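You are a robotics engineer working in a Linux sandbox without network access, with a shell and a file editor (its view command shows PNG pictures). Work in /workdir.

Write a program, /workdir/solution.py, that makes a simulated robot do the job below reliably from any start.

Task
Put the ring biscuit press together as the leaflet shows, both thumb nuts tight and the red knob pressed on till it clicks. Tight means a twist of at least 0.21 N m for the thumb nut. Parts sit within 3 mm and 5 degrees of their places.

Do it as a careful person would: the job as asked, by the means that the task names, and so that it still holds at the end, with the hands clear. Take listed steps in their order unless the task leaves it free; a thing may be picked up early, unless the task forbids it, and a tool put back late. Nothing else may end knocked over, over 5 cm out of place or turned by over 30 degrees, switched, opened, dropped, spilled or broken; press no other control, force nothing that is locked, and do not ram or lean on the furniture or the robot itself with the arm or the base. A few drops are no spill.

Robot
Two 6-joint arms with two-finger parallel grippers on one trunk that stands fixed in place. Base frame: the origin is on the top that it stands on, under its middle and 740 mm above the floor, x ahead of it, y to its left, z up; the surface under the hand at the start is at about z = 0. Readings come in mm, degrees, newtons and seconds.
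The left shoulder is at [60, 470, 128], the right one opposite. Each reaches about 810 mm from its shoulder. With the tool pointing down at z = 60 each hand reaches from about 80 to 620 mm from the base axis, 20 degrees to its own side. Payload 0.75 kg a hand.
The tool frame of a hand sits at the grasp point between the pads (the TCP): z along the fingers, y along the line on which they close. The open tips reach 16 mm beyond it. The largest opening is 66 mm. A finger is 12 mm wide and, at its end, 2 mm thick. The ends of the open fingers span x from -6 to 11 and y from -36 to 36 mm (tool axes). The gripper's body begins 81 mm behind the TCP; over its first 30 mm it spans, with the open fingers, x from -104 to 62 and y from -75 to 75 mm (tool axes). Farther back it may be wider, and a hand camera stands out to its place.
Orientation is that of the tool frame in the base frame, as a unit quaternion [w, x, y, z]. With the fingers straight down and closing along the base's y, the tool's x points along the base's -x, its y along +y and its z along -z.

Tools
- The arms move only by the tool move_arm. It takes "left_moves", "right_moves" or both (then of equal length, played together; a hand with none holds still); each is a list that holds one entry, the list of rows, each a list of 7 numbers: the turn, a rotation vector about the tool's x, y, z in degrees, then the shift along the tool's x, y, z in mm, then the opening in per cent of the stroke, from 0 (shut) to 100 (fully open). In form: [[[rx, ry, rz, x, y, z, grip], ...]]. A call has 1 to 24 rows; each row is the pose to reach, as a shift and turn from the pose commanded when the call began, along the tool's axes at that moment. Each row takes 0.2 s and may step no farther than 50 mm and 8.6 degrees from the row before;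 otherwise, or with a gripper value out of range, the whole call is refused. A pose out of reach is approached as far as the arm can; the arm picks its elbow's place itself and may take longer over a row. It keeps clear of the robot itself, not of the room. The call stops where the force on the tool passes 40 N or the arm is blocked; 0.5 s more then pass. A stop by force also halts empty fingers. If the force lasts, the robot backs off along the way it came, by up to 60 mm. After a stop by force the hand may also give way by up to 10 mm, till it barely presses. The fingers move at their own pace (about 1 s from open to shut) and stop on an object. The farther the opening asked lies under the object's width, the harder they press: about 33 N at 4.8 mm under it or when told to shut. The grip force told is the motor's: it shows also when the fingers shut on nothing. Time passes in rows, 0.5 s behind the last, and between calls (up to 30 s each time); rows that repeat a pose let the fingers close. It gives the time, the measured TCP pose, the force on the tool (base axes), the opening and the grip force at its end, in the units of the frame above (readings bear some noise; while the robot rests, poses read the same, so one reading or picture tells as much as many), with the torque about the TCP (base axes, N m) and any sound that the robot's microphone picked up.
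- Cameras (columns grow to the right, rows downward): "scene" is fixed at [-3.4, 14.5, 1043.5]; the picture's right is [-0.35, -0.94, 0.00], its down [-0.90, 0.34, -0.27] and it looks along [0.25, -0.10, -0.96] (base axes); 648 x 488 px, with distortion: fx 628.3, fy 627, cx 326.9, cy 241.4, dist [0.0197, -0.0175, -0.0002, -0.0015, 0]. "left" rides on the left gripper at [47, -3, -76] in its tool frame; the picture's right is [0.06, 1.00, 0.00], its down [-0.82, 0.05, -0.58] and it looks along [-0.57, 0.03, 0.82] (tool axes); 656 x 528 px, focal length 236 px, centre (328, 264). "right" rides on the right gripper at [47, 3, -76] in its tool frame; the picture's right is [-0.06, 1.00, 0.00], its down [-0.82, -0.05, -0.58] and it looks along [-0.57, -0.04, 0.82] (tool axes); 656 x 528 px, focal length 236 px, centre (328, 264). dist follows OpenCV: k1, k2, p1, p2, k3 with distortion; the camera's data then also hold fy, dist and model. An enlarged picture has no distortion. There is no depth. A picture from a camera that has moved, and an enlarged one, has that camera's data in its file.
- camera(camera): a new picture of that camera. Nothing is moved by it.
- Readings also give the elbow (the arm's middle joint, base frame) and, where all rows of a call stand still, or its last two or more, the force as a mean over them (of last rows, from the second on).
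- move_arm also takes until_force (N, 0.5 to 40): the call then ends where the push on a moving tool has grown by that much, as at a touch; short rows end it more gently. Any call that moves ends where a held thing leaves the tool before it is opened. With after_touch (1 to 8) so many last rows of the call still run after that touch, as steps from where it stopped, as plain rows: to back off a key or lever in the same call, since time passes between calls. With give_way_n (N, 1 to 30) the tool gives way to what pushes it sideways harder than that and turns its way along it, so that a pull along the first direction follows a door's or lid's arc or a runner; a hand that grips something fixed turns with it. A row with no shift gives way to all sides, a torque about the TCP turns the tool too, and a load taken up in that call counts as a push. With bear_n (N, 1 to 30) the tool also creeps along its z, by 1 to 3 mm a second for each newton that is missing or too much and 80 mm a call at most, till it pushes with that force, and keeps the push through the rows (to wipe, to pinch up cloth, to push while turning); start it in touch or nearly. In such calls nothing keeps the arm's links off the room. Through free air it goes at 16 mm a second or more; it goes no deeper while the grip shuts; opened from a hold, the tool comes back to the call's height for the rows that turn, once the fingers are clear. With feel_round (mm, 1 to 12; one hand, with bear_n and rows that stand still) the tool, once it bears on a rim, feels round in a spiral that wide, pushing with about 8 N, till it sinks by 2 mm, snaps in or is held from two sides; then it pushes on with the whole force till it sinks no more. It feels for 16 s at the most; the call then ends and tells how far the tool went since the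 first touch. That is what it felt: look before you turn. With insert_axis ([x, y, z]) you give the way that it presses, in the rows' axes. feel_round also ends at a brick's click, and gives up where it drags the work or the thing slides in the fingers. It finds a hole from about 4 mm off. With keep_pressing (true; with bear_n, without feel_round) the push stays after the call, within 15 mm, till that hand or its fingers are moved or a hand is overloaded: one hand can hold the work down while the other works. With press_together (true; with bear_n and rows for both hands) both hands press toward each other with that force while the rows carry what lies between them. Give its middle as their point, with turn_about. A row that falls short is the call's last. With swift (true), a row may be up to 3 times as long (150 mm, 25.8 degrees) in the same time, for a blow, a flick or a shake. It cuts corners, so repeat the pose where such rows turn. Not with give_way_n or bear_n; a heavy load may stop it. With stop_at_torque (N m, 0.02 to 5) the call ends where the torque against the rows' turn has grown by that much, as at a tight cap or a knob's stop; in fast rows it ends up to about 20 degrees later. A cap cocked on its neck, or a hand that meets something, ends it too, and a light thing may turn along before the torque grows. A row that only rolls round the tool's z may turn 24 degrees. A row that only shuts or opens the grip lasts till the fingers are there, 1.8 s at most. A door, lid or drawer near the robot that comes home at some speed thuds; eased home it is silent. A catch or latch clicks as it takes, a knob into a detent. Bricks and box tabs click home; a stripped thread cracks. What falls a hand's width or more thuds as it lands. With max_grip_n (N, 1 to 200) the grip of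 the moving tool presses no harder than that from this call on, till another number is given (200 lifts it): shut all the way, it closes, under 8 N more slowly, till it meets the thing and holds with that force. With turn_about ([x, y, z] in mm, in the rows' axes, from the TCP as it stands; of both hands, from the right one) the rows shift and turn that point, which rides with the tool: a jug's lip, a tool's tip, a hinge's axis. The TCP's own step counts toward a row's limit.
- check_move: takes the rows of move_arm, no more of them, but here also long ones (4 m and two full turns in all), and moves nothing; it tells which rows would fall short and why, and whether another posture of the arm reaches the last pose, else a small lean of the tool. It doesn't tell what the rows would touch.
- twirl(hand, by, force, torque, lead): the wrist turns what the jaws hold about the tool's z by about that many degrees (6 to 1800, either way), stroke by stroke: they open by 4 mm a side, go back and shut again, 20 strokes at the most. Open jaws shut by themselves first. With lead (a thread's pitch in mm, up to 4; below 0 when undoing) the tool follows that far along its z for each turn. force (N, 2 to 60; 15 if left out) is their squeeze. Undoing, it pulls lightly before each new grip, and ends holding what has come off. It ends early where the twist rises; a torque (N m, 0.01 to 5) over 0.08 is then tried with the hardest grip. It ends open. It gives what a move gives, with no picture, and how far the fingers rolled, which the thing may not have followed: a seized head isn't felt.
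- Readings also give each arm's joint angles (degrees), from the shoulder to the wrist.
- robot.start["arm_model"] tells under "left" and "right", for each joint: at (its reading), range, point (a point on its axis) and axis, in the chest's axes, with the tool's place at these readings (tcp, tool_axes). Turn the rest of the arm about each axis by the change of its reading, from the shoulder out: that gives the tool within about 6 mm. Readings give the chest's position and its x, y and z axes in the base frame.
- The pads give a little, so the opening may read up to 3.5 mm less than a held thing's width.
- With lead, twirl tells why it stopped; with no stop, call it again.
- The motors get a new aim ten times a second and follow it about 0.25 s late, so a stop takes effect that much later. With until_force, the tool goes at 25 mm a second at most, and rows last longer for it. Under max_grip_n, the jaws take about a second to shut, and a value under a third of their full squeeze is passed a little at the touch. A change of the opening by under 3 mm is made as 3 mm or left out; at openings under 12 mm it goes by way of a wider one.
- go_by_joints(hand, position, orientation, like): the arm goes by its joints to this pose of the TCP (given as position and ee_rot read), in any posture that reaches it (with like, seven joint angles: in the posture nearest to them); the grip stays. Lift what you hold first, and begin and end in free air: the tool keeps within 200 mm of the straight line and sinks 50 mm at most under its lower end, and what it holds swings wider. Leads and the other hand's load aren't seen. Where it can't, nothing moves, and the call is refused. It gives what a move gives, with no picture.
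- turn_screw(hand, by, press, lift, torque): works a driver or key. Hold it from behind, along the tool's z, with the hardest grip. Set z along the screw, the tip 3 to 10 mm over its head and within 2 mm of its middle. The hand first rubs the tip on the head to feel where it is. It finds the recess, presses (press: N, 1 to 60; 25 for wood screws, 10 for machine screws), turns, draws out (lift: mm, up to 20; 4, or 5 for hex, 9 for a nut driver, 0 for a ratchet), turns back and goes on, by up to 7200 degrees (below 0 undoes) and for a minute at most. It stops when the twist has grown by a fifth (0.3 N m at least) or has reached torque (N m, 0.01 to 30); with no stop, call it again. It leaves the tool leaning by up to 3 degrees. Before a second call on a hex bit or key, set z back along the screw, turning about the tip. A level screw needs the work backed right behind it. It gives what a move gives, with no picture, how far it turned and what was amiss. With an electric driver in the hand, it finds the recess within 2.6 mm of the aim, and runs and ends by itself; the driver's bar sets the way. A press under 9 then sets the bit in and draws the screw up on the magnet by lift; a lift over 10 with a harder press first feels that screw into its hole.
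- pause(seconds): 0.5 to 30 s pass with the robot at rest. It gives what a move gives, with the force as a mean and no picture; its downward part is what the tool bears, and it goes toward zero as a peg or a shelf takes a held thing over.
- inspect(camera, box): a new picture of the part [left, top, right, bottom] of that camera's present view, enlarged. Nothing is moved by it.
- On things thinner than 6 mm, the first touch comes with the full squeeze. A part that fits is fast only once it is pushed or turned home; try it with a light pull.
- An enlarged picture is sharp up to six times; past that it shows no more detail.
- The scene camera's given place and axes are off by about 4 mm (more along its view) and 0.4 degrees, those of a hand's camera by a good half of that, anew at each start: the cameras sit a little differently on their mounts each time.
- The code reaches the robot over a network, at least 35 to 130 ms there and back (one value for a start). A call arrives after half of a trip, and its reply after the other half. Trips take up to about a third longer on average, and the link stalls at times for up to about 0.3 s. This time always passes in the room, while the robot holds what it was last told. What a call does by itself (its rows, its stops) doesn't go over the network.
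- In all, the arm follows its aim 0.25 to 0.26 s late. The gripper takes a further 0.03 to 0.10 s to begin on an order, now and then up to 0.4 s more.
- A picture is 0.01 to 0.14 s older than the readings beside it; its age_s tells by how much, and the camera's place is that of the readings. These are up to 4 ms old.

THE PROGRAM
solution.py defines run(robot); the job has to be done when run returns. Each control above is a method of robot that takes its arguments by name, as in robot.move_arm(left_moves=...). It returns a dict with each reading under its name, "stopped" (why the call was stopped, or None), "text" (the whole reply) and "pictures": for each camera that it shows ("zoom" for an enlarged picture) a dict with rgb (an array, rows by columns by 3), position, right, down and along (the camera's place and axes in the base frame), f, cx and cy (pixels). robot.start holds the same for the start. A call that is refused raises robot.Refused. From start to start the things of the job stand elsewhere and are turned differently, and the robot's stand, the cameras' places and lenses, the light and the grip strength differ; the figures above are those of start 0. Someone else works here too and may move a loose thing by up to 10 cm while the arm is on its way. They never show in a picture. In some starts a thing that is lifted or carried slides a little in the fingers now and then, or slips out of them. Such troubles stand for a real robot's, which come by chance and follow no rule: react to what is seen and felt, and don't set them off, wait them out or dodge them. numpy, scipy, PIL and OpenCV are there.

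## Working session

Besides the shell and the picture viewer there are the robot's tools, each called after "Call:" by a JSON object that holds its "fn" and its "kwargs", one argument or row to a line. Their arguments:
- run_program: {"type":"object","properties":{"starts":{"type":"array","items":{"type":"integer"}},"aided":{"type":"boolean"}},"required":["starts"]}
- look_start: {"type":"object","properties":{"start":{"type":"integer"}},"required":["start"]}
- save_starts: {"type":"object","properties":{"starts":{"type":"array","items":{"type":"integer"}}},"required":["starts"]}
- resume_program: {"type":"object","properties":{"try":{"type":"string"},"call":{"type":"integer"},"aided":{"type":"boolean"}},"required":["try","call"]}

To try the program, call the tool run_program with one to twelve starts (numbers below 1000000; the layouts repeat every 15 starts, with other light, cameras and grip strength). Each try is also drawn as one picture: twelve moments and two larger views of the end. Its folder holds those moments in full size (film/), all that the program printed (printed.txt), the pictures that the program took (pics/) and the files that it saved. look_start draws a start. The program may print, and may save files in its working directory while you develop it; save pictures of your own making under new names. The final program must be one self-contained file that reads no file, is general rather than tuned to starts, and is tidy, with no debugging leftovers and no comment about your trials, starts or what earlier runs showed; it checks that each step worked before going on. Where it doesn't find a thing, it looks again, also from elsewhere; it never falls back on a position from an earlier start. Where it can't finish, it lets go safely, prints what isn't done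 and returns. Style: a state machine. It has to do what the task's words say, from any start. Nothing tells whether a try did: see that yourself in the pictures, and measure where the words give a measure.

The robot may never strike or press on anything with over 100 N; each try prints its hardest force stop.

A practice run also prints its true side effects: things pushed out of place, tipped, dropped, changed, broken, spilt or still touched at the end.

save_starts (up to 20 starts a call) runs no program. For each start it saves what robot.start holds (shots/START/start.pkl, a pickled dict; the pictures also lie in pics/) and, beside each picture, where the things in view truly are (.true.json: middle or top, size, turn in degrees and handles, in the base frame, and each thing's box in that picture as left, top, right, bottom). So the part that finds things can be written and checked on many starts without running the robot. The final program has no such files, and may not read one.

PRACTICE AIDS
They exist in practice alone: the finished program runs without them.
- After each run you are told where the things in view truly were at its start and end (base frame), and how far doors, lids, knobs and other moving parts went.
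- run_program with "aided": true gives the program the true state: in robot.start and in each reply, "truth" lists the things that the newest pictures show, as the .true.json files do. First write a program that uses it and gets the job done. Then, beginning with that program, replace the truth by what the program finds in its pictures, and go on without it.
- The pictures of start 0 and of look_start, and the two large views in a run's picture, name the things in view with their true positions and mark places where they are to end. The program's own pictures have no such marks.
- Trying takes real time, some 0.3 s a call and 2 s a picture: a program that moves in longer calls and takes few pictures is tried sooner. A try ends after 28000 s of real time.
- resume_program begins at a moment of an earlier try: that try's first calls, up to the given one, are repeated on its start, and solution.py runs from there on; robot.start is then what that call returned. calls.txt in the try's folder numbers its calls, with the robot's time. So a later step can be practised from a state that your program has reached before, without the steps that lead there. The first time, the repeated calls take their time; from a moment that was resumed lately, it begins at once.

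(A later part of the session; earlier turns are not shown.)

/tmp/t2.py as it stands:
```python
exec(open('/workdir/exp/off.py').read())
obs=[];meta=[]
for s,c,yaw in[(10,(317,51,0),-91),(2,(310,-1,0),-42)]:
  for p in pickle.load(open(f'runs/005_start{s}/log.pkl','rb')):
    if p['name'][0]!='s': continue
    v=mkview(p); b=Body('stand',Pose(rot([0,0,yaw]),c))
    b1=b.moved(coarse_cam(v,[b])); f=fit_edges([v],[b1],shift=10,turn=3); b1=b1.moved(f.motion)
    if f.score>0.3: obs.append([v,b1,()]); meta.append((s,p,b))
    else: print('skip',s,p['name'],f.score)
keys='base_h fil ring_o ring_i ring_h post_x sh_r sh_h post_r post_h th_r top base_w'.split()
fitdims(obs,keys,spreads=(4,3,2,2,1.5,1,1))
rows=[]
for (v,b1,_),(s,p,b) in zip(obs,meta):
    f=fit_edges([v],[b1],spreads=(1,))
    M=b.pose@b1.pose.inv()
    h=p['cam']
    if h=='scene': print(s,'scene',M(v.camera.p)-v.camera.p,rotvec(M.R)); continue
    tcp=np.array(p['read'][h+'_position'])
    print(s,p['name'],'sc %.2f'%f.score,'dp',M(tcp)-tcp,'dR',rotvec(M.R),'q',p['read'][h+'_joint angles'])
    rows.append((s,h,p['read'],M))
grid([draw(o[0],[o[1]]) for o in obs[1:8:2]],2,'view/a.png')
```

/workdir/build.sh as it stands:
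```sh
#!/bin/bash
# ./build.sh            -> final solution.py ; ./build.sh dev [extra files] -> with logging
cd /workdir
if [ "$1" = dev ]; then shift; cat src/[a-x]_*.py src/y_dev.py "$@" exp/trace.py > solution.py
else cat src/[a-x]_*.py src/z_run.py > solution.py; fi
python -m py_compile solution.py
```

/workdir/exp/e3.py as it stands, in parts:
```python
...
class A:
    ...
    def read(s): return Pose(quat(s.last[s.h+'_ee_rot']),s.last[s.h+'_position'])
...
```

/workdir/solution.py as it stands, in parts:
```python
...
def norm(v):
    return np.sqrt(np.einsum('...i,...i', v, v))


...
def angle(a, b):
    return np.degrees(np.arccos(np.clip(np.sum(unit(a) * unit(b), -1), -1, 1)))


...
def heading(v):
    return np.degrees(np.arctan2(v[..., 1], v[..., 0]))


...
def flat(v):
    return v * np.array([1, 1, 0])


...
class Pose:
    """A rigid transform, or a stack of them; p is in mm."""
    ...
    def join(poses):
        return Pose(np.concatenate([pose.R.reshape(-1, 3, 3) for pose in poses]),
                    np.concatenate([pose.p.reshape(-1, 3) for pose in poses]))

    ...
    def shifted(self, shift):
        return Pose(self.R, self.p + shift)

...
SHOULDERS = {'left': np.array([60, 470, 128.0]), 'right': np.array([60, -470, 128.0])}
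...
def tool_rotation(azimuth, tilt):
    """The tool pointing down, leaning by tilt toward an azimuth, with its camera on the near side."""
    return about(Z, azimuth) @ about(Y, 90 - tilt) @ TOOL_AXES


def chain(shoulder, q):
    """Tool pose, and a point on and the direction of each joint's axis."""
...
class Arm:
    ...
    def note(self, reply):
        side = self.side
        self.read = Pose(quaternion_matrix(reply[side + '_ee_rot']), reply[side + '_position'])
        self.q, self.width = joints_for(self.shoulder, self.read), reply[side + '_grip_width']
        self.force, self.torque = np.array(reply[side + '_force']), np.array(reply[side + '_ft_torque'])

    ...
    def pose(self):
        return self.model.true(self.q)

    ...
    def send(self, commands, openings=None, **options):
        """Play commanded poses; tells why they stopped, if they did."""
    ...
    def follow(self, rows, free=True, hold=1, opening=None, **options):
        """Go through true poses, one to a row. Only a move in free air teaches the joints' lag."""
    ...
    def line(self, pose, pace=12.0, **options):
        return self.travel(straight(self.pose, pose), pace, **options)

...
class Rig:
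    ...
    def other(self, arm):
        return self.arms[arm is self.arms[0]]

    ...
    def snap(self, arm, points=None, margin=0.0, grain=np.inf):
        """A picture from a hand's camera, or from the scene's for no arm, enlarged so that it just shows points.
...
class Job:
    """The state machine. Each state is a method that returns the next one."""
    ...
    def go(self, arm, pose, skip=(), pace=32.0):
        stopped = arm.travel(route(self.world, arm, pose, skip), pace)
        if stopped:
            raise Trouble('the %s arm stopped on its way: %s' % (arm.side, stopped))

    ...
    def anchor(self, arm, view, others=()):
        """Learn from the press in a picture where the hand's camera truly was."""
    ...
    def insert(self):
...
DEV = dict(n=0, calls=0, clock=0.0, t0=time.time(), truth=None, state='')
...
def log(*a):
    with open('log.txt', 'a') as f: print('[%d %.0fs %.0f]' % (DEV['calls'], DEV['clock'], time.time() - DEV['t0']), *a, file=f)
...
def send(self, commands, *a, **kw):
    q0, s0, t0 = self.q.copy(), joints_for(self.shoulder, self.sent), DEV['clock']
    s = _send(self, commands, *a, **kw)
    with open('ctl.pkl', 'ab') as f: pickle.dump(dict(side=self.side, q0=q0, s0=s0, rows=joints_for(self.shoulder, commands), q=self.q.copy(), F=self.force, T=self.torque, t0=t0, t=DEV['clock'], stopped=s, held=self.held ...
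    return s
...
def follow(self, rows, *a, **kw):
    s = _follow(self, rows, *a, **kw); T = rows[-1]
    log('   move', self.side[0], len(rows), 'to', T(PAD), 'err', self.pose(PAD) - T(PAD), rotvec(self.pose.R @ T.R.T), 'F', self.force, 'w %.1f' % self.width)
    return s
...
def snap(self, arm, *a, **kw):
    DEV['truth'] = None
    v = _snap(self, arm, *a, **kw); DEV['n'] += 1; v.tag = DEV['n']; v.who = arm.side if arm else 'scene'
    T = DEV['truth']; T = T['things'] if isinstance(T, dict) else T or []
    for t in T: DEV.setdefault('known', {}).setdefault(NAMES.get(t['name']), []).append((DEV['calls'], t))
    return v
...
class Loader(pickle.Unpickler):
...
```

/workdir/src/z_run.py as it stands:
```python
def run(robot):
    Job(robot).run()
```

```bash
cd /workdir && cat exp/t2.py exp/aided.py exp/trace.py lg.sh sub.py; ls runs/012_start7 | grep ck_; tail -30 runs/012_start7/log.txt | cut -c1-220
```

```text
RESUME='/workdir/runs/012_start7/ck_317_choose.pkl'; RESUME_AT='test'
def tr(self,arm,pt,what='nut'):
    v=self.rig.snap(arm,pt[None],35); T=DEV['truth']; T=T['things'] if isinstance(T,dict) else T or []
    cv2.imwrite('w%03d.jpg'%v.tag,v.rgb[:,:,::-1])
    log('  TRUTH',[{k:x for k,x in t.items() if k not in('box','size','name')} for t in T if what in t['name'] and norm(flat(np.array(t['centre'])-pt))<30])
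def plan_turning(world, arms, point, skip, leans=(0,5,10,15,20,26,33)):
    best=None
    az=-np.arange(0,720,7.5)
    for arm in arms:
        for lean in leans:
            R=tool_rotation(az,lean); tools=Pose(R,point-R@PAD)
            q=joints_for(arm.shoulder,tools); c=posture_cost(arm,tools)
            ok=(c<4)&(world.slack(arm,tools,40,skip)>1)
            link=ok[1:]&ok[:-1]&(np.abs(np.diff(q,axis=0)).max(1)<15)
            run=0
            for i,l in enumerate(link):
                run=run+1 if l else 0
                if run>=8 and run<=32:
                    cost=c[i+1-run:i+2].mean()+lean/15+40/run
                    if best is None or cost<best[0]: best=(cost,arm,lean,az[i+1-run],run*7.5)
    return best

def test(self):
    w,rig=self.world,self.rig
    for a in rig.arms: a.note(rig.robot.start)
    for side in (-1,1):
        nut=w.placed[('nut',side)]; base=w.stand.pose((side*POST_X,0,189))
        cost,arm,lean,a0,arc=plan_turning(w,rig.arms,base+12.5*Z,[nut],(0,) if side==-1 else (20,))
        log('PLAN',side,cost,arm.side,lean,a0,arc)
        def tool(az,drop):
            R=tool_rotation(az,lean); return Pose(R,base+np.multiply.outer(12.5-drop,Z)-R@PAD)
        other=rig.other(arm); arm.opening=40
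        self.watch_from(other,arm,base,[tool(a,0.) for a in np.linspace(a0,a0-arc,5)]+[tool(a0,-40.)])
        self.go(arm,tool(a0,-40.))
        self.anchor(arm,rig.snap(arm))
        arm.line(tool(a0,0.)); arm.settle(tool(a0,0.),tries=1)
        tr(self,other,base)
        turned=0
        def stroke(arc,**kw):
            d0=min(turned/360*PITCH,7); d1=min((turned+arc)/360*PITCH,7); n=int(np.ceil(arc/24.5))
            go=arm.commands(arm.model.joints(tool(np.linspace(a0,a0-arc,n+1)[1:],np.linspace(d0,d1,n+1)[1:])))[0]
            s=arm.send(Pose.join([arm.sent,go]),0,swift=True,**kw)
            log('  stroke',s,'w %.1f'%arm.width,'F',arm.force,'T',arm.torque)
            rest=arm.sent; back=arm.commands(arm.model.joints(tool(np.linspace(a0-arc,a0,n+1)[1:],np.full(n,d1))))[0]
            s=arm.send(Pose.join([rest,back]),37,swift=True)
            log('  back',s,'w %.1f'%arm.width,'err',arm.pose(PAD)-tool(a0,d1)(PAD))
        while turned<2100:
            a=min(arc,2100-turned); stroke(a,max_grip_n=200); turned+=a
        tr(self,other,base)
        arm.grip(0); log('grasp',rig.text[rig.text.index(arm.side+'_grasp_force'):][:26])
        if side==-1:
            for a in np.arange(12,min(arc,230),12.):
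                s=arm.follow(tool(np.array([a0-a+6,a0-a]),np.array([7.,7.])),free=False,hold=2)
                log('  at',a,s,'w %.1f'%arm.width,'T',arm.torque, 'q6 lag %.2f'%(joints_for(arm.shoulder,arm.sent)-arm.q)[5])
                if a%24==0: tr(self,other,base)
        else:
            for k,lim in enumerate((0.15,0.25,0.35,0.5)):
                n=int(arc/6.5)+1
                s=arm.follow(tool(np.linspace(a0,a0-arc,n+1)[1:],np.full(n,7.))[:23],free=False,stop_at_torque=lim)
                log('  lim',lim,s,'T',arm.torque,'turned',wrap(a0-heading(-arm.pose.R[:,0])),rig.text[-200:])
                r=rig.call('pause',seconds=0.6); log('  pause T',arm.torque)
                tr(self,other,base)
                arm.grip(38); arm.line(tool(a0,7.)); log('  free T',arm.torque); arm.grip(0)
        arm.grip(40); tr(self,other,base)
        arm.line(arm.pose.shifted(Z*50))
    return self.choose
Job.test=test
_verify=Job.verify
def verify(self):
    _verify(self); w,rig,arm=self.world,self.rig,self.arm
    top=w.stand.pose((0,0,254)); other=rig.other(arm)
    tr(self,other,top,'knob')
    R=arm.pose.R; az=heading(arm.pose.axis); R=tool_rotation(az,max(angle(arm.pose.axis,-Z)-15,0))
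    tip=np.array([3.8,0,16.5]); T=Pose(R,top-R@tip); arm.opening=0
    self.go(arm,T.shifted(Z*15))
    self.anchor(arm,rig.snap(arm))
    arm.line(T.shifted(Z*4))
    for d in np.arange(0,46,4.):
        s=arm.follow(Pose.join([T.shifted(-Z*(d-2)),T.shifted(-Z*d)]),free=False,hold=2)
        log('  press',d,s,'F',arm.force,'z',arm.pose(tip)[2],[l for l in rig.text.split('\n') if not l.startswith(('left','right','chest','clock'))])
        if d%8==0: tr(self,other,top,'knob')
        if s or 'click' in rig.text: break
    arm.line(arm.pose.shifted(Z*40)); tr(self,other,top,'knob')
Job.verify=verify
def survey(self):
    w, rig = self.world, self.rig
    T = rig.robot.start['truth']; T = T['things'] if isinstance(T, dict) else T
    for t in T:
        if t['name'] not in NAMES: continue
        b = truth_body(t)
        if b.kind == 'stand': w.stand = b
        elif b.kind in KINDS: w.loose.append(b)
        else: w.others.append(b)
    log([(b.kind, b.middle) for b in w.bodies])
    for arm in rig.arms:
        s = np.sign(arm.shoulder[1]); log('mount', arm.mount.p - arm.told_mount.p)
        self.go(arm, Pose(tool_rotation(-s * 40, 15), [270, s * 270, 290]))
    for arm in rig.arms:
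        self.go(arm, plan_look(w, arm, w.stand.middle, 300, lambda sights: ((angle(sights, -Z) - 50) / 20) ** 2, space_of(rig.other(arm))))
        self.anchor(arm, rig.snap(arm, corners(w.stand), 20))
    return self.choose
Job.survey = survey
import inspect as _i
for _n in STATES if 'STATES' in globals() else ('survey', 'choose', 'reach', 'grasp', 'check_hold', 'carry', 'align', 'insert', 'release', 'verify'): traced(_n)
def run(robot):
    DEV['robot'] = robot
    try:
        if 'RESUME' in globals():
            job = Loader(open(RESUME, 'rb')).load(); DEV['calls'] = int(os.path.basename(RESUME).split('_')[1])
            job.survey = getattr(job, globals().get('RESUME_AT') or os.path.basename(RESUME)[:-4].split('_', 2)[2])
        else: job = Job(robot)
        job.run()
    except Exception:
        log(traceback.format_exc()); print(traceback.format_exc()[-600:])
    log('END cpu %.0f' % time.process_time())
#!/bin/bash
# compact log
grep -v -E '    move [lr]|STATE (reach|grasp|check_hold|carry|release|verify|choose|insert)' runs/$1*/log.txt | sed -E 's/ sd \[.*//; s/ +/ /g; s/\[ /[/g; s/ \]/]/g; s/^\[([0-9]+) [0-9]+s [0-9]+\]/\1/' | cut -c1-170
def sub(f,a,b,n=1):
    f='/workdir/'+f; s=open(f).read(); assert a in s,(f,a); open(f,'w').write(s.replace(a,b) if n==0 else s.replace(a,b,n))
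def between(f,a,b,new):
    f='/workdir/'+f; s=open(f).read(); i=s.index(a); j=s.index(b,i+1) if b else len(s); open(f,'w').write(s[:i]+new+s[j:])
ck_006_choose.pkl
ck_016_carry.pkl
ck_028_choose.pkl
ck_037_carry.pkl
ck_059_choose.pkl
ck_069_carry.pkl
ck_090_choose.pkl
ck_098_carry.pkl
ck_111_choose.pkl
ck_121_carry.pkl
ck_153_choose.pkl
ck_162_carry.pkl
ck_176_choose.pkl
ck_185_carry.pkl
ck_203_choose.pkl
ck_212_carry.pkl
ck_241_choose.pkl
ck_251_carry.pkl
ck_268_choose.pkl
ck_276_carry.pkl
ck_296_choose.pkl
ck_304_carry.pkl
ck_317_choose.pkl
ck_326_carry.pkl
ck_337_choose.pkl
f004_check_hold_dish.jpg
f004_check_hold_dish.pkl
f009_check_hold_yoke.jpg
f009_check_hold_yoke.pkl
f014_check_hold_cup.jpg
f014_check_hold_cup.pkl
f021_check_hold_die.jpg
f021_check_hold_die.pkl
f026_check_hold_barrel.jpg
f026_check_hold_barrel.pkl
f033_check_hold_plunger.jpg
f033_check_hold_plunger.pkl
f038_check_hold_sleeve.jpg
f038_check_hold_sleeve.pkl
f043_check_hold_sleeve.jpg
f043_check_hold_sleeve.pkl
f050_check_hold_bridge.jpg
f050_check_hold_bridge.pkl
f055_check_hold_nut.jpg
f055_check_hold_nut.pkl
f062_check_hold_nut.jpg
f062_check_hold_nut.pkl
f067_check_hold_knob.jpg
f067_check_hold_knob.pkl
[325 560s 1079]    move r 7 to [ 323.82 -191.78   78.58] err [-1.34  1.12 -0.81] [0.18 0.03 0.29] F [ 0.4 -0.7 -3.8] w 40.1
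[325 560s 1079] STATE check_hold ('knob', 0)
[326 560s 1082]   fit f067_check_hold_knob ['right'] score 0.63 n 201 shift [-0.26  0.59 -0.14] turn [-0.22  0.36  0.  ] sd [0.16 0.08 0.14 0.3  0.23 5.  ]
[326 560s 1082]       truth [323.0, -191.0, 73.0] tilt 0 yaw 64.0 mine-truth [-0.62  0.51  0.78] tilt 0.0
[326 560s 1082]   in hand: pad [ 0.03 -0.63 20.44] axis [-0.51  0.   -0.86]
[326 560s 1082] STATE carry ('knob', 0)
[327 566s 1092]    move r 15 to [313.57  25.72 265.94] err [-3.72  2.37 -0.97] [-0.72  0.17  1.03] F [-4.5 -6.7 -4.9] w 40.1
[327 566s 1092] STATE align ('knob', 0)
[329 566s 1096]   fit f068_align_stand ['right'] score 0.71 n 375 shift [-0.01  0.26 -0.17] turn [0.07 0.14 0.11] sd [0.22 0.5  0.74 0.17 0.15 0.19]
[329 566s 1097]   fit f069_align_stand ['left'] score 0.58 n 1011 shift [-0.19  0.1   0.26] turn [0.04 0.11 0.06] sd [0.24 0.16 0.33 0.07 0.09 0.11]
[329 566s 1098]   fit f068_align_knob ['right', 'left'] score 0.68 n 119 shift [-0.64 -1.03  1.16] turn [ 0.34 -0.04  0.02] sd [0.24 0.19 0.22 0.78 0.91 4.  ]
[329 566s 1098]       truth [308.0, 27.0, 261.0] tilt 1 yaw 111.0 mine-truth [0.44 0.32 0.58] tilt 0.4
[329 566s 1098]   in hand: pad [ 1.25 -0.72 19.29] axis [-0.5   0.   -0.87]
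[329 566s 1098] STATE insert ('knob', 0)
[330 570s 1105]    move r 1 to [314.28  27.4  256.79] err [-3.73  1.09 -3.97] [-0.41  0.04  0.99] F [3.5 7.9 3.1] w 40.1
[331 572s 1107]    move r 1 to [314.28  27.4  255.29] err [-0.84  0.68  0.53] [0.18 0.1  0.18] F [-1.  -1.8 -4. ] w 40.1
[332 573s 1109]    move r 1 to [314.28  27.4  254.29] err [ 0.08  0.28 -5.56] [-0.15  0.07 -0.03] F [3.6 6.1 2.3] w 40.1
[333 574s 1111]    move r 1 to [314.28  27.4  245.79] err [ 0.21 -0.23 -0.05] [-0.19 -0.09 -0.06] F [4.  9.1 3. ] w 40.1
[334 575s 1115]    move r 2 to [314.22  26.77 235.79] err [-0.06 -0.55  6.15] [ 0.62 -0.46 -0.12] F [3.7 6.8 4.7] w 40.1
[334 575s 1115]   height 4.6
[334 575s 1115] STATE release ('knob', 0)
[336 578s 1120]    move r 6 to [302.96   5.65 280.66] err [ 0.19 -0.52  2.39] [-0.06 -0.17  0.02] F [ 0.8 -0.2 -3.3] w 50.2
[336 578s 1120] STATE verify ('knob', 0)
[337 578s 1123]   fit f070_verify_stand ['right'] score 0.64 n 386 shift [-0.4  -0.32  0.48] turn [0.11 0.07 0.07] sd [0.21 0.51 0.84 0.2  0.15 0.18]
[337 578s 1124]   fit f070_verify_knob ['right'] score 0.74 n 65 shift [0.75 2.2  2.1 ] turn [-0.41  0.02 -0.  ] sd [0.57 0.74 0.86 1.18 1.25 1.5 ]
[337 578s 1124]       truth [313.0, 27.0, 238.0] tilt 0 yaw 111.0 mine-truth [ 0.75  1.2  -1.9 ] tilt 0.4
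[337 578s 1124]   placed [ -2.07   0.78 220.1 ] tilt 0.4
[337 578s 1124] STATE choose ('knob', 0)
[337 578s 1124]   plan knob right cost 0.2 fall 0 pad [ 0.  0. 21.] lean 30 pick q [ 57.   5. 129. -44.  29.  78.] put q [63. 20. 65. -1. 66.  3.] at [313.  26. 218.]
[337 578s 1124] END cpu 126
```

View /workdir/start0/pics/000_scene.png

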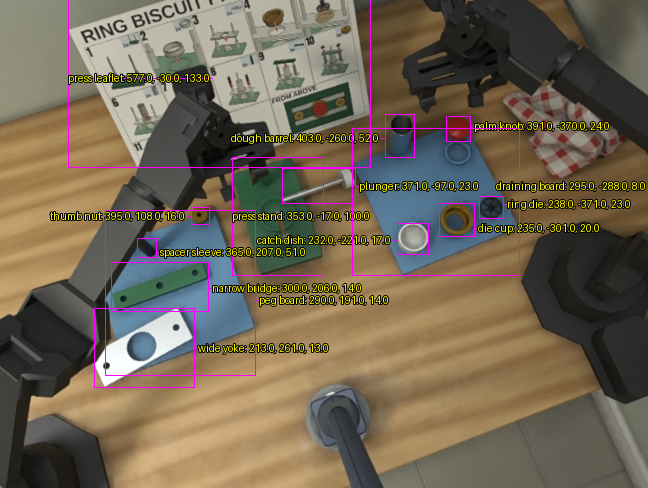

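```bash
cd /workdir && export OMP_NUM_THREADS=1 OPENBLAS_NUM_THREADS=1 && cat > exp/kp.py <<'E'
import sys; sys.path.insert(0,'/workdir/exp')
from off import *
def load(pat):
    out=[]
    for f in sorted(glob.glob(pat)):
        with open(f,'rb') as h:
            while True:
                try: d=pickle.load(h); d['run']=f; out.append(d)
                except EOFError: break
    return out
def torques(d):
    tool,pts,axes=chain(SHOULDERS[d['side']],d['q'])
    return np.sum(axes*(np.cross((tool.p-pts)/1000,d['F'])+d['T']),1)
if __name__=='__main__':
    D=[d for d in load(sys.argv[1]) if not d['stopped']]
    print(len(D))
    for d in D[:40]:
        print(d['run'][-11:-8],d['side'][0],len(d['rows']),'e',d['rows'][-1]-d['q'],'tau',torques(d),'way',np.sign(d['q']-d['q0']).astype(int))
E
python exp/kp.py 'runs/018*/ctl.pkl'; cat > exp/t3.py <<'E'
RESUME='/workdir/runs/012_start7/ck_337_choose.pkl'; RESUME_AT='test'
def tr(self,arm,pt,what='nut'):
    v=self.rig.snap(arm,pt[None],35); T=DEV['truth']; T=T['things'] if isinstance(T,dict) else T or []
    cv2.imwrite('w%03d.jpg'%v.tag,v.rgb[:,:,::-1])
    log('  TRUTH',[{k:x for k,x in t.items() if k not in('box','size','name')} for t in T if what in t['name'] and norm(flat(np.array(t['centre'])-pt))<30])
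def test(self):
    w,rig,arm=self.world,self.rig,self.arm
    for a in rig.arms: a.note(rig.robot.start)
    top=w.stand.pose((0,0,254)); other=rig.other(arm)
    tr(self,other,top,'knob')
    R=arm.pose.R; az=heading(arm.pose.axis); R=tool_rotation(az,max(angle(arm.pose.axis,-Z)-15,0))
    tip=np.array([3.8,0,16.5]); T=Pose(R,top-R@tip); arm.opening=0
    arm.line(arm.pose.shifted(Z*20))
    arm.line(T.shifted(Z*20))
    self.anchor(arm,rig.snap(arm))
    arm.line(T.shifted(Z*4))
    for d in np.arange(0,46,3.):
        s=arm.follow(Pose.join([T.shifted(-Z*(d-1.5)),T.shifted(-Z*d)]),free=False,hold=2)
        log('  press',d,s,'F',arm.force,'tip',arm.pose(tip)-top,[l for l in rig.text.split('\n') if not l.startswith(('left','right','chest','clock'))])
        tr(self,other,top,'knob')
        if s or 'click' in rig.text: break
    arm.line(arm.pose.shifted(Z*40)); tr(self,other,top,'knob')
    rnd=np.random.default_rng(0); DEV['state']='small'
    self.go(arm,Pose(tool_rotation(60,25),[300,-60,330]))
    q0=arm.q.copy()
    for k in range(70):
        q=q0+rnd.normal(size=6)*np.array([0.4,0.8,0.8,0.6,0.6,0.5])*(1 if k%10 else 3)
        if k%7==6: q=last
        last=q
        arm.send(chain(arm.shoulder,np.array([q]*(1+(k//35)*2)))[0])
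Job.test=test
E
./build.sh dev exp/aided.py exp/t3.py && python - <<'E'
exec(open('/workdir/solution.py').read())
DEV['robot']=None
j=Loader(open(RESUME,'rb')).load(); print(j.arm.side, vars(j.world).keys(), vars(j.arm).keys())
E
```

```text
48
t19 l 7 e [-0.02  0.35 -0.33  0.    0.27 -0.01] tau [ 0.1   0.39  2.15  0.02  1.17 -0.03] way [ 1  1 -1  1  1  1]
t19 l 17 e [ 0.07 -0.88  0.54 -0.14 -0.2   0.24] tau [-0.03 -0.   -1.97 -0.01 -1.22 -0.  ] way [-1 -1  1  1  1  1]
t19 r 2 e [-0.06  0.52 -0.72  0.1   0.46 -0.02] tau [-0.14  0.72  1.99 -0.12  0.63  0.01] way [ 1  1 -1 -1  1  1]
t19 r 17 e [ 0.59 -0.83  0.5  -0.48 -0.12  0.19] tau [ 0.2   0.14 -1.45  0.14 -0.82  0.04] way [-1 -1  1  1 -1 -1]
t19 l 18 e [ 0.5   0.37 -0.52 -0.68 -0.04  0.3 ] tau [0.22 0.67 2.32 0.09 1.16 0.01] way [-1  1 -1  1  1 -1]
t19 r 18 e [ 0.17  0.27 -0.32  0.12  0.01  0.25] tau [-0.46  0.47  1.9  -0.29  1.1   0.02] way [ 1  1 -1 -1  1  1]
t20 l 7 e [-0.02  1.16 -1.38  0.16  0.93 -0.17] tau [ 0.22  1.24  2.12  0.15  1.8  -0.02] way [ 1  1 -1 -1  1  1]
t20 l 23 e [-1.17 -0.36  0.06  1.09  0.06 -0.79] tau [-0.09  0.11 -1.12 -0.08 -0.72  0.03] way [ 1 -1  1 -1 -1  1]
t20 r 4 e [-0.07  0.65 -0.53 -0.01  0.23  0.05] tau [ 0.3   0.9   2.26  0.13  1.33 -0.01] way [ 1  1 -1  1  1 -1]
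t20 r 19 e [ 0.61 -0.16 -0.3  -0.69  0.2   0.49] tau [ 0.21  0.14 -1.23  0.22 -0.63  0.02] way [-1 -1  1  1 -1 -1]
t20 l 18 e [-0.16  0.71 -0.31  0.08 -0.01 -0.04] tau [-0.11  0.73  1.94 -0.07  0.9   0.04] way [-1  1 -1  1  1 -1]
t20 r 18 e [ 0.19  1.06 -1.13 -0.06  0.38  0.15] tau [-0.1   0.55  1.87 -0.09  1.18 -0.01] way [ 1  1 -1 -1  1  1]
t21 l 3 e [-0.02  1.08 -0.92  0.08  0.44 -0.1 ] tau [ 0.04  0.48  2.11 -0.02  1.54  0.05] way [ 1  1 -1 -1  1  1]
t21 l 19 e [-0.59 -0.81  0.39  0.75 -0.   -0.46] tau [-0.23 -0.03 -1.86 -0.21 -0.95  0.03] way [ 1 -1  1 -1 -1  1]
t21 r 4 e [ 0.05  1.26 -1.37  0.09  0.54  0.09] tau [ 0.08  1.05  2.4   0.06  1.7  -0.02] way [-1  1 -1 -1  1 -1]
t21 r 19 e [ 1.03 -0.4   0.16 -0.95 -0.06  0.84] tau [-0.01 -0.09 -1.57  0.02 -0.71  0.03] way [-1 -1  1  1 -1 -1]
t21 l 18 e [-0.36  0.97 -0.78 -0.02  0.09 -0.32] tau [0.05 0.48 2.3  0.04 1.46 0.03] way [-1  1 -1  1  1 -1]
t21 r 18 e [ 0.06  1.15 -0.85 -0.08  0.09  0.33] tau [-0.25  0.4   2.18 -0.1   1.39  0.02] way [ 1  1 -1 -1  1  1]
t23 l 3 e [ 0.09  1.   -0.87 -0.11  0.44 -0.07] tau [0.02 0.53 2.19 0.04 1.86 0.03] way [-1  1 -1  1  1  1]
t23 l 20 e [-0.72 -0.92  0.25  0.75 -0.19 -0.42] tau [-0.04  0.02 -1.73 -0.09 -0.79 -0.  ] way [ 1 -1  1 -1 -1  1]
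t23 r 3 e [ 0.08  0.67 -0.67  0.05  0.27 -0.05] tau [0.28 0.56 2.26 0.1  1.39 0.  ] way [-1  1 -1 -1  1 -1]
t23 r 19 e [ 1.09 -0.38  0.08 -0.5  -0.05  0.6 ] tau [ 0.26 -0.13 -1.63  0.2  -0.71  0.02] way [-1 -1  1  1 -1 -1]
t23 l 18 e [-0.27  1.07 -0.88  0.06  0.16 -0.29] tau [0.51 0.37 1.9  0.28 1.32 0.02] way [-1  1 -1  1  1 -1]
t23 r 18 e [-0.01  0.69 -0.51  0.03 -0.14  0.05] tau [ 0.09  0.5   1.93  0.09  1.24 -0.03] way [ 1  1 -1 -1  1  1]
t24 l 9 e [ 0.08  1.25 -4.79 -0.16  2.93 -0.13] tau [-0.14  0.76  0.09 -0.05 -0.54 -0.  ] way [-1  1 -1  1  1  1]
t24 l 25 e [-1.32 -0.49 -0.13  0.96  0.1  -0.88] tau [-0.09  0.04 -1.36 -0.11 -0.75 -0.03] way [ 1 -1  1 -1 -1  1]
t24 r 2 e [-0.02  0.66 -0.55 -0.    0.41 -0.02] tau [0.12 0.63 1.74 0.06 0.79 0.  ] way [ 1  1 -1  1  1  1]
t24 r 19 e [ 0.37 -0.46  0.18 -0.43 -0.01  0.31] tau [ 0.24  0.13 -1.38  0.24 -0.92  0.05] way [-1 -1  1  1 -1 -1]
t24 l 18 e [-0.29  1.13 -0.76  0.23  0.44 -0.22] tau [-0.17  0.41  1.63 -0.12  0.9  -0.  ] way [-1  1 -1  1 -1 -1]
t24 r 18 e [ 0.13  0.66 -0.58  0.12 -0.19  0.31] tau [ 0.1   0.49  1.81  0.1   1.1  -0.04] way [ 1  1 -1 -1  1  1]
t25 l 3 e [ 0.05  0.67 -0.24 -0.08 -0.    0.02] tau [-0.07  0.45  1.75 -0.02  1.34  0.01] way [-1  1 -1  1  1 -1]
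t25 l 19 e [-1.1  -0.63  0.27  0.81 -0.09 -0.95] tau [-0.03 -0.07 -1.42 -0.03 -0.76 -0.03] way [ 1 -1  1 -1 -1  1]
t25 r 3 e [ 0.02  0.75 -0.38 -0.02 -0.01  0.  ] tau [0.23 0.57 1.96 0.17 1.27 0.01] way [-1  1 -1  1  1 -1]
t25 r 19 e [ 0.6  -0.48 -0.23 -0.55  0.23  0.11] tau [ 0.17  0.   -1.49  0.16 -0.68  0.01] way [-1 -1  1  1 -1 -1]
t25 l 18 e [ 0.01  0.63 -0.02 -0.02 -0.23 -0.11] tau [ 0.03  0.27  0.96  0.01  0.59 -0.03] way [-1  1 -1  1  1 -1]
t25 r 18 e [ 0.46  0.86 -0.61 -0.46  0.35  0.53] tau [-0.11  0.69  2.15 -0.03  1.08 -0.02] way [ 1  1 -1 -1  1  1]
t26 l 9 e [-0.05  3.89 -6.22  0.09  3.51  0.12] tau [-0.19 -0.04  0.3  -0.05  0.52 -0.01] way [ 1  1 -1 -1  1 -1]
t26 l 25 e [-1.06 -0.64  0.35  0.92 -0.19 -0.55] tau [-0.09 -0.06 -1.37 -0.06 -0.56 -0.02] way [ 1 -1  1 -1 -1  1]
t26 r 3 e [ 0.11  0.89 -0.74 -0.18  0.22  0.06] tau [0.11 0.74 2.04 0.05 1.05 0.03] way [-1  1 -1  1  1 -1]
t26 r 19 e [ 0.82 -0.62  0.12 -0.54 -0.23  0.41] tau [ 0.04 -0.06 -1.48  0.05 -0.62  0.01] way [-1 -1  1  1 -1 -1]
right dict_keys(['robot', 'stand', 'placed', 'loose', 'others']) dict_keys(['rig', 'side', 'shoulder', 'model', 'read', 'q', 'width', 'force', 'torque', 'sent', 'opening', 'held', 'mount', 'told_mount', 'pictures', 'lag', 'lag_doubt'])
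```

Call:
{"fn": "resume_program", "kwargs": {
  "try": "012_start7",
  "call": 337,
  "aided": true
}}

```text
start 7: the program ran to its end; ended at 651 s after 77 calls; force stops 1, the hardest at 40 N; side effects: none; picture: runs/019_start7/film.png
truly, at the start (base frame, mm): press stand middle [313.0, 26.0, 100.0], turned -89.0 degrees; catch dish middle [247.0, -160.0, 17.0], turned -90.0 degrees; wide yoke middle [207.0, 344.0, 13.0], turned -60.0 degrees; die cup middle [247.0, -240.0, 20.0], turned -90.0 degrees; ring die middle [112.0, -151.0, 15.0], turned -178.0 degrees; dough barrel middle [408.0, -226.0, 52.0], turned -72.0 degrees; plunger middle [272.0, -338.0, 72.0], turned -147.0 degrees; spacer sleeve middle [387.0, 348.0, 51.0], turned -91.0 degrees; spacer sleeve middle [386.0, 288.0, 51.0], turned -91.0 degrees; narrow bridge middle [305.0, 283.0, 14.0], turned -92.0 degrees; thumb nut middle [221.0, 177.0, 16.0], turned 132.0 degrees; thumb nut middle [301.0, 173.0, 16.0], turned -21.0 degrees; palm knob middle [325.0, -193.0, 24.0], turned 64.0 degrees; draining board middle [307.0, -230.0, 8.0], turned -90.0 degrees; press leaflet middle [581.0, 15.0, 133.0], turned -90.0 degrees; peg board middle [310.0, 275.0, 14.0], turned -91.0 degrees
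truly, at the end (base frame, mm): press stand middle [313.0, 26.0, 100.0], turned -89.0 degrees; wide yoke middle [313.0, 25.0, 80.0], turned 92.0 degrees; die cup middle [313.0, 25.0, 83.0], turned -88.0 degrees; dough barrel middle [313.0, 26.0, 124.0], turned -11.0 degrees; plunger middle [313.0, 26.0, 169.0], turned -160.0 degrees; spacer sleeve middle [315.0, -37.0, 128.0], turned -58.0 degrees; spacer sleeve middle [311.0, 88.0, 128.0], turned -137.0 degrees; narrow bridge middle [313.0, 26.0, 176.0], turned -88.0 degrees; thumb nut middle [314.0, -36.0, 197.0], turned 166.0 degrees; thumb nut middle [311.0, 88.0, 197.0], turned -41.0 degrees; palm knob middle [313.0, 27.0, 237.0], turned 112.0 degrees; press leaflet middle [581.0, 15.0, 133.0], turned -90.0 degrees; draining board middle [307.0, -230.0, 8.0], turned -90.0 degrees; peg board middle [308.0, 274.0, 14.0], turned -91.0 degrees
Trouble: move_arm was refused: row 1 steps farther than a row can; nothing moved
```

```bash
cd /workdir && cut -c1-330 runs/019_start7/log.txt | sed -E 's/ +/ /g' | head -70; grep -n -i -E "click|sound|heard" runs/019_start7/moves.txt | cut -c1-1200 | head -3
```

```text
[338 0s 78] TRUTH [{'centre': [313.0, 27.0, 238.0], 'yaw': 111.0, 'tilt': 0, 'foot_top_z': [222.0, 254.0]}]
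[339 580s 80] move r 2 to [302.74 5.43 303.05] err [-0.77 -2.56 3.13] [ 0.42 -0.43 -0.11] F [-3.5 -6.8 -5.4] w 0.0
[340 582s 86] move r 9 to [312.4 24.9 281.44] err [-2.8 -5.01 -7.54] [-0.4 0.19 0.21] F [0.3 2. 2. ] w 0.0
[341 582s 89] fit f002__stand ['right'] score 0.70 n 460 shift [ 0.09 -0.53 1.5 ] turn [-0.12 0.11 0. ] sd [0.14 0.38 0.56 0.2 0.1 0.15]
[342 585s 94] move r 1 to [312.4 24.9 265.44] err [-0.06 -0.23 -5.3 ] [-0.97 0.54 -0.01] F [0.5 2.1 9.9] w 0.0
[343 586s 100] move r 2 to [312.4 24.9 261.44] err [-0.55 -2.38 -1.56] [-1.17 0.44 -0.09] F [2.9 5.8 9.1] w 0.0
[343 586s 100] press 0.0 None F [2.9 5.8 9.1] tip [-0.6 -2.53 -1.58] []
[344 586s 102] TRUTH [{'centre': [313.0, 26.0, 238.0], 'yaw': 111.0, 'tilt': 1, 'foot_top_z': [222.0, 254.0]}]
[345 588s 108] move r 2 to [312.4 24.9 258.44] err [-0.67 -2.5 1.45] [-0.73 0.15 -0.12] F [1.5 2.2 7.8] w 0.0
[345 588s 108] press 3.0 None F [1.5 2.2 7.8] tip [-0.69 -2.6 -1.56] []
[346 588s 111] TRUTH [{'centre': [313.0, 26.0, 238.0], 'yaw': 111.0, 'tilt': 1, 'foot_top_z': [222.0, 254.0]}]
[347 590s 117] move r 2 to [312.4 24.9 255.44] err [-0.72 -2.24 4.36] [-0.36 -0.03 -0.11] F [ 4. 6.2 13.1] w 0.0
[347 590s 117] press 6.0 None F [ 4. 6.2 13.1] tip [-0.71 -2.29 -1.65] []
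[348 590s 119] TRUTH [{'centre': [313.0, 26.0, 238.0], 'yaw': 111.0, 'tilt': 1, 'foot_top_z': [222.0, 254.0]}]
[349 591s 125] move r 2 to [312.4 24.9 252.44] err [-0.71 -2.21 7.36] [-0.21 -0.07 -0.1 ] F [ 2.7 3.3 10. ] w 0.0
[349 591s 125] press 9.0 None F [ 2.7 3.3 10. ] tip [-0.69 -2.24 -1.64] []
[350 591s 128] TRUTH [{'centre': [313.0, 26.0, 238.0], 'yaw': 111.0, 'tilt': 1, 'foot_top_z': [222.0, 254.0]}]
[351 593s 135] move r 2 to [312.4 24.9 249.44] err [-0.94 -2.66 9.19] [ 0.17 -0.27 -0.03] F [ 4. 5.3 15.2] w 0.0
[351 593s 135] press 12.0 None F [ 4. 5.3 15.2] tip [-0.91 -2.63 -2.8 ] []
[352 593s 137] TRUTH [{'centre': [313.0, 27.0, 237.0], 'yaw': 111.0, 'tilt': 3, 'foot_top_z': [220.0, 254.0]}]
[353 594s 143] SOUND heard snap
[353 594s 143] move r 2 to [312.4 24.9 246.44] err [-1.01 -2.72 12.3 ] [ 0.38 -0.4 -0.02] F [ 3.7 6.5 15.3] w 0.0
[353 594s 143] press 15.0 None F [ 3.7 6.5 15.3] tip [-0.96 -2.67 -2.69] ['heard: snap']
[354 594s 146] TRUTH [{'centre': [313.0, 26.0, 237.0], 'yaw': 111.0, 'tilt': 0, 'foot_top_z': [221.0, 253.0]}]
[355 596s 152] move r 2 to [312.4 24.9 243.44] err [-1.06 -2.75 15.31] [ 0.77 -0.59 -0.05] F [ 3.6 6.2 17.5] w 0.0
[355 596s 152] press 18.0 None F [ 3.6 6.2 17.5] tip [-0.98 -2.65 -2.67] []
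[356 596s 154] TRUTH [{'centre': [313.0, 26.0, 237.0], 'yaw': 111.0, 'tilt': 0, 'foot_top_z': [221.0, 253.0]}]
[357 598s 160] move r 2 to [312.4 24.9 240.44] err [-1.41 -2.89 18.52] [ 1.14 -0.77 -0.04] F [-0.2 -0.3 12.6] w 0.0
[357 598s 160] press 21.0 None F [-0.2 -0.3 12.6] tip [-1.31 -2.74 -2.45] []
[358 598s 163] TRUTH [{'centre': [313.0, 26.0, 237.0], 'yaw': 111.0, 'tilt': 1, 'foot_top_z': [221.0, 253.0]}]
[359 600s 169] move r 2 to [312.4 24.9 237.44] err [-0.81 -2.34 21.31] [ 1.39 -0.75 -0.02] F [ 0.4 1.3 25.2] w 0.0
[359 600s 169] press 24.0 None F [ 0.4 1.3 25.2] tip [-0.71 -2.16 -2.65] []
[360 600s 172] TRUTH [{'centre': [313.0, 26.0, 237.0], 'yaw': 111.0, 'tilt': 0, 'foot_top_z': [221.0, 253.0]}]
[361 601s 179] move r 2 to [312.4 24.9 234.44] err [-0.7 -2.52 24.42] [ 1.55 -0.81 0.05] F [ 2.7 4. 20.2] w 0.0
[361 601s 179] press 27.0 None F [ 2.7 4. 20.2] tip [-0.59 -2.31 -2.54] []
[362 601s 183] TRUTH [{'centre': [313.0, 26.0, 237.0], 'yaw': 111.0, 'tilt': 0, 'foot_top_z': [221.0, 253.0]}]
[363 603s 189] move r 2 to [312.4 24.9 231.44] err [-0.84 -2.77 27.43] [ 1.82 -1.04 0.04] F [ 2.3 5.8 21.3] w 0.0
[363 603s 189] press 30.0 None F [ 2.3 5.8 21.3] tip [-0.71 -2.53 -2.52] []
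[364 603s 192] TRUTH [{'centre': [313.0, 26.0, 237.0], 'yaw': 111.0, 'tilt': 0, 'foot_top_z': [221.0, 253.0]}]
[365 604s 199] move r 2 to [312.4 24.9 228.44] err [ 0.05 -1.13 30.42] [ 2.58 -1.41 0.01] F [ 2.5 6.7 36.7] w 0.0
[365 604s 199] press 33.0 None F [ 2.5 6.7 36.7] tip [ 0.24 -0.8 -2.5 ] []
[366 604s 201] TRUTH [{'centre': [314.0, 28.0, 237.0], 'yaw': 111.0, 'tilt': 0, 'foot_top_z': [221.0, 253.0]}]
[367 606s 208] move r 2 to [312.4 24.9 225.44] err [ 0.22 -0.86 33.43] [ 3.02 -1.68 -0.08] F [ 3.4 4.9 38.9] w 0.0
[367 606s 208] press 36.0 None F [ 3.4 4.9 38.9] tip [ 0.44 -0.47 -2.48] []
[368 606s 210] TRUTH [{'centre': [314.0, 28.0, 237.0], 'yaw': 111.0, 'tilt': 1, 'foot_top_z': [221.0, 253.0]}]
[369 607s 216] STOPPED stopped in row 3 (right hand): the force on the tool passed its limit at 40 N (the readings are from after the stop); the commanded pose is now the measured one
[369 607s 216] move r 2 to [312.4 24.9 222.44] err [-0.35 -0.69 37.23] [ 3.32 -1.78 0.09] F [0.9 0.9 2.8] w 0.2
[369 607s 216] press 39.0 stopped in row 3 (right hand): the force on the tool passed its limit at 40 N (the readings are from after the stop); the commanded pose is now the measured one F [0.9 0.9 2.8] tip [-0.12 -0.26 -1.67] ['stops so far: 1, the hardest at 40 N', 'stopped in row 3 (right hand): the force on the tool passed
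[370 607s 218] TRUTH [{'centre': [313.0, 28.0, 237.0], 'yaw': 112.0, 'tilt': 1, 'foot_top_z': [221.0, 253.0]}]
[371 610s 225] move r 7 to [312.05 24.21 299.67] err [-1.71 -8.08 -8.44] [-1.57 0.96 -0.21] F [ 0.4 -0.5 -1.7] w 0.0
[372 610s 227] TRUTH [{'centre': [313.0, 27.0, 237.0], 'yaw': 112.0, 'tilt': 0, 'foot_top_z': [221.0, 253.0]}]
[373 613s 232] move r 10 to [300.54 -59.06 320.58] err [1.67 2.61 0.23] [-0.12 0.57 -0.06] F [3.2 6.9 4.6] w 0.0
[413 650s 297] END cpu 5
9:353  {} [4] clock: 594.4 | left_position: [184.8, 102.6, 362.9] | left_ee_rot: [0.379, 0.231, 0.889, -0.11] | left_force: [-0.1, -1.0, 0.4] | left_mean force: [0.24, -1.43, 0.16] | left_ft_torque: [-0.01, 0.04, 0.01] | left_grip_width: 35.3 | left_grasp_force: 0.1 | left_joint angles: [89.9, -11.1, 0.0, 88.3, -39.6, 77.8, 60.5] | left_elbow: [60.0, 469.1, 434.0] | right_position: [308.9, 23.2, 271.3] | right_ee_rot: [0.125, -0.506, 0.85, 0.08] | right_force: [3.7, 6.5, 15.3] | right_mean force: [3.32, 6.3, 15.77] | right_ft_torque: [-0.23, 0.07, -0.05] | right_grip_width: 0.0 | right_grasp_force: 25.9 | right_joint angles: [63.2, 34.7, 0.0, 31.5, 0.1, 96.8, 1.7] | right_elbow: [158.9, -274.0, 340.8] | right joints allow a turn about the tool's z of: [170.0, -170.0] | chest position: [-0.1, 0.0, 128.0] | chest axes: [[1.0, 0.0, 0.0001], [0.0, 1.0, 0.0], [-0.0001, 0.0, 1.0]] | heard: snap
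```

```bash
cd /workdir && export OMP_NUM_THREADS=1 OPENBLAS_NUM_THREADS=1 && cat > exp/kp2.py <<'E'
from kp import *
D=[d for d in load('runs/019*/ctl.pkl') if d['state']=='small']
q0=D[1]['q0']
for d in D:
    sh=SHOULDERS['right']; c=chain(sh,d['rows'][-1])[0]; r=chain(sh,d['q'])[0]
    print('dc',(d['rows'][-1]-d['s0']).round(2),'dq',(d['q']-d['q0']).round(2),'e',(d['rows'][-1]-d['q']).round(2),'tau',torques(d).round(1))
E
cd /workdir && PYTHONPATH=exp python exp/kp2.py | sed -E 's/ +/ /g'
```

```text
Traceback (most recent call last):
  File "/workdir/exp/kp2.py", line 1, in <module>
    from kp import *
  File "/workdir/exp/kp.py", line 2, in <module>
    from off import *
  File "/workdir/exp/off.py", line 3, in <module>
    for f in ['a_geom','b_shapes','c_parts','d_fit','d_search','e_kin','f_model','g_arm','h_plan','i_rig']: exec(open('/workdir/src/'+f+'.py').read(),G)
                                                                                                            ~~~~^^^^^^^^^^^^^^^^^^^^^^^^^^^^^^^^^^^^^^^^
  File "<string>", line 4, in <module>
ModuleNotFoundError: No module named 'cv2'
```

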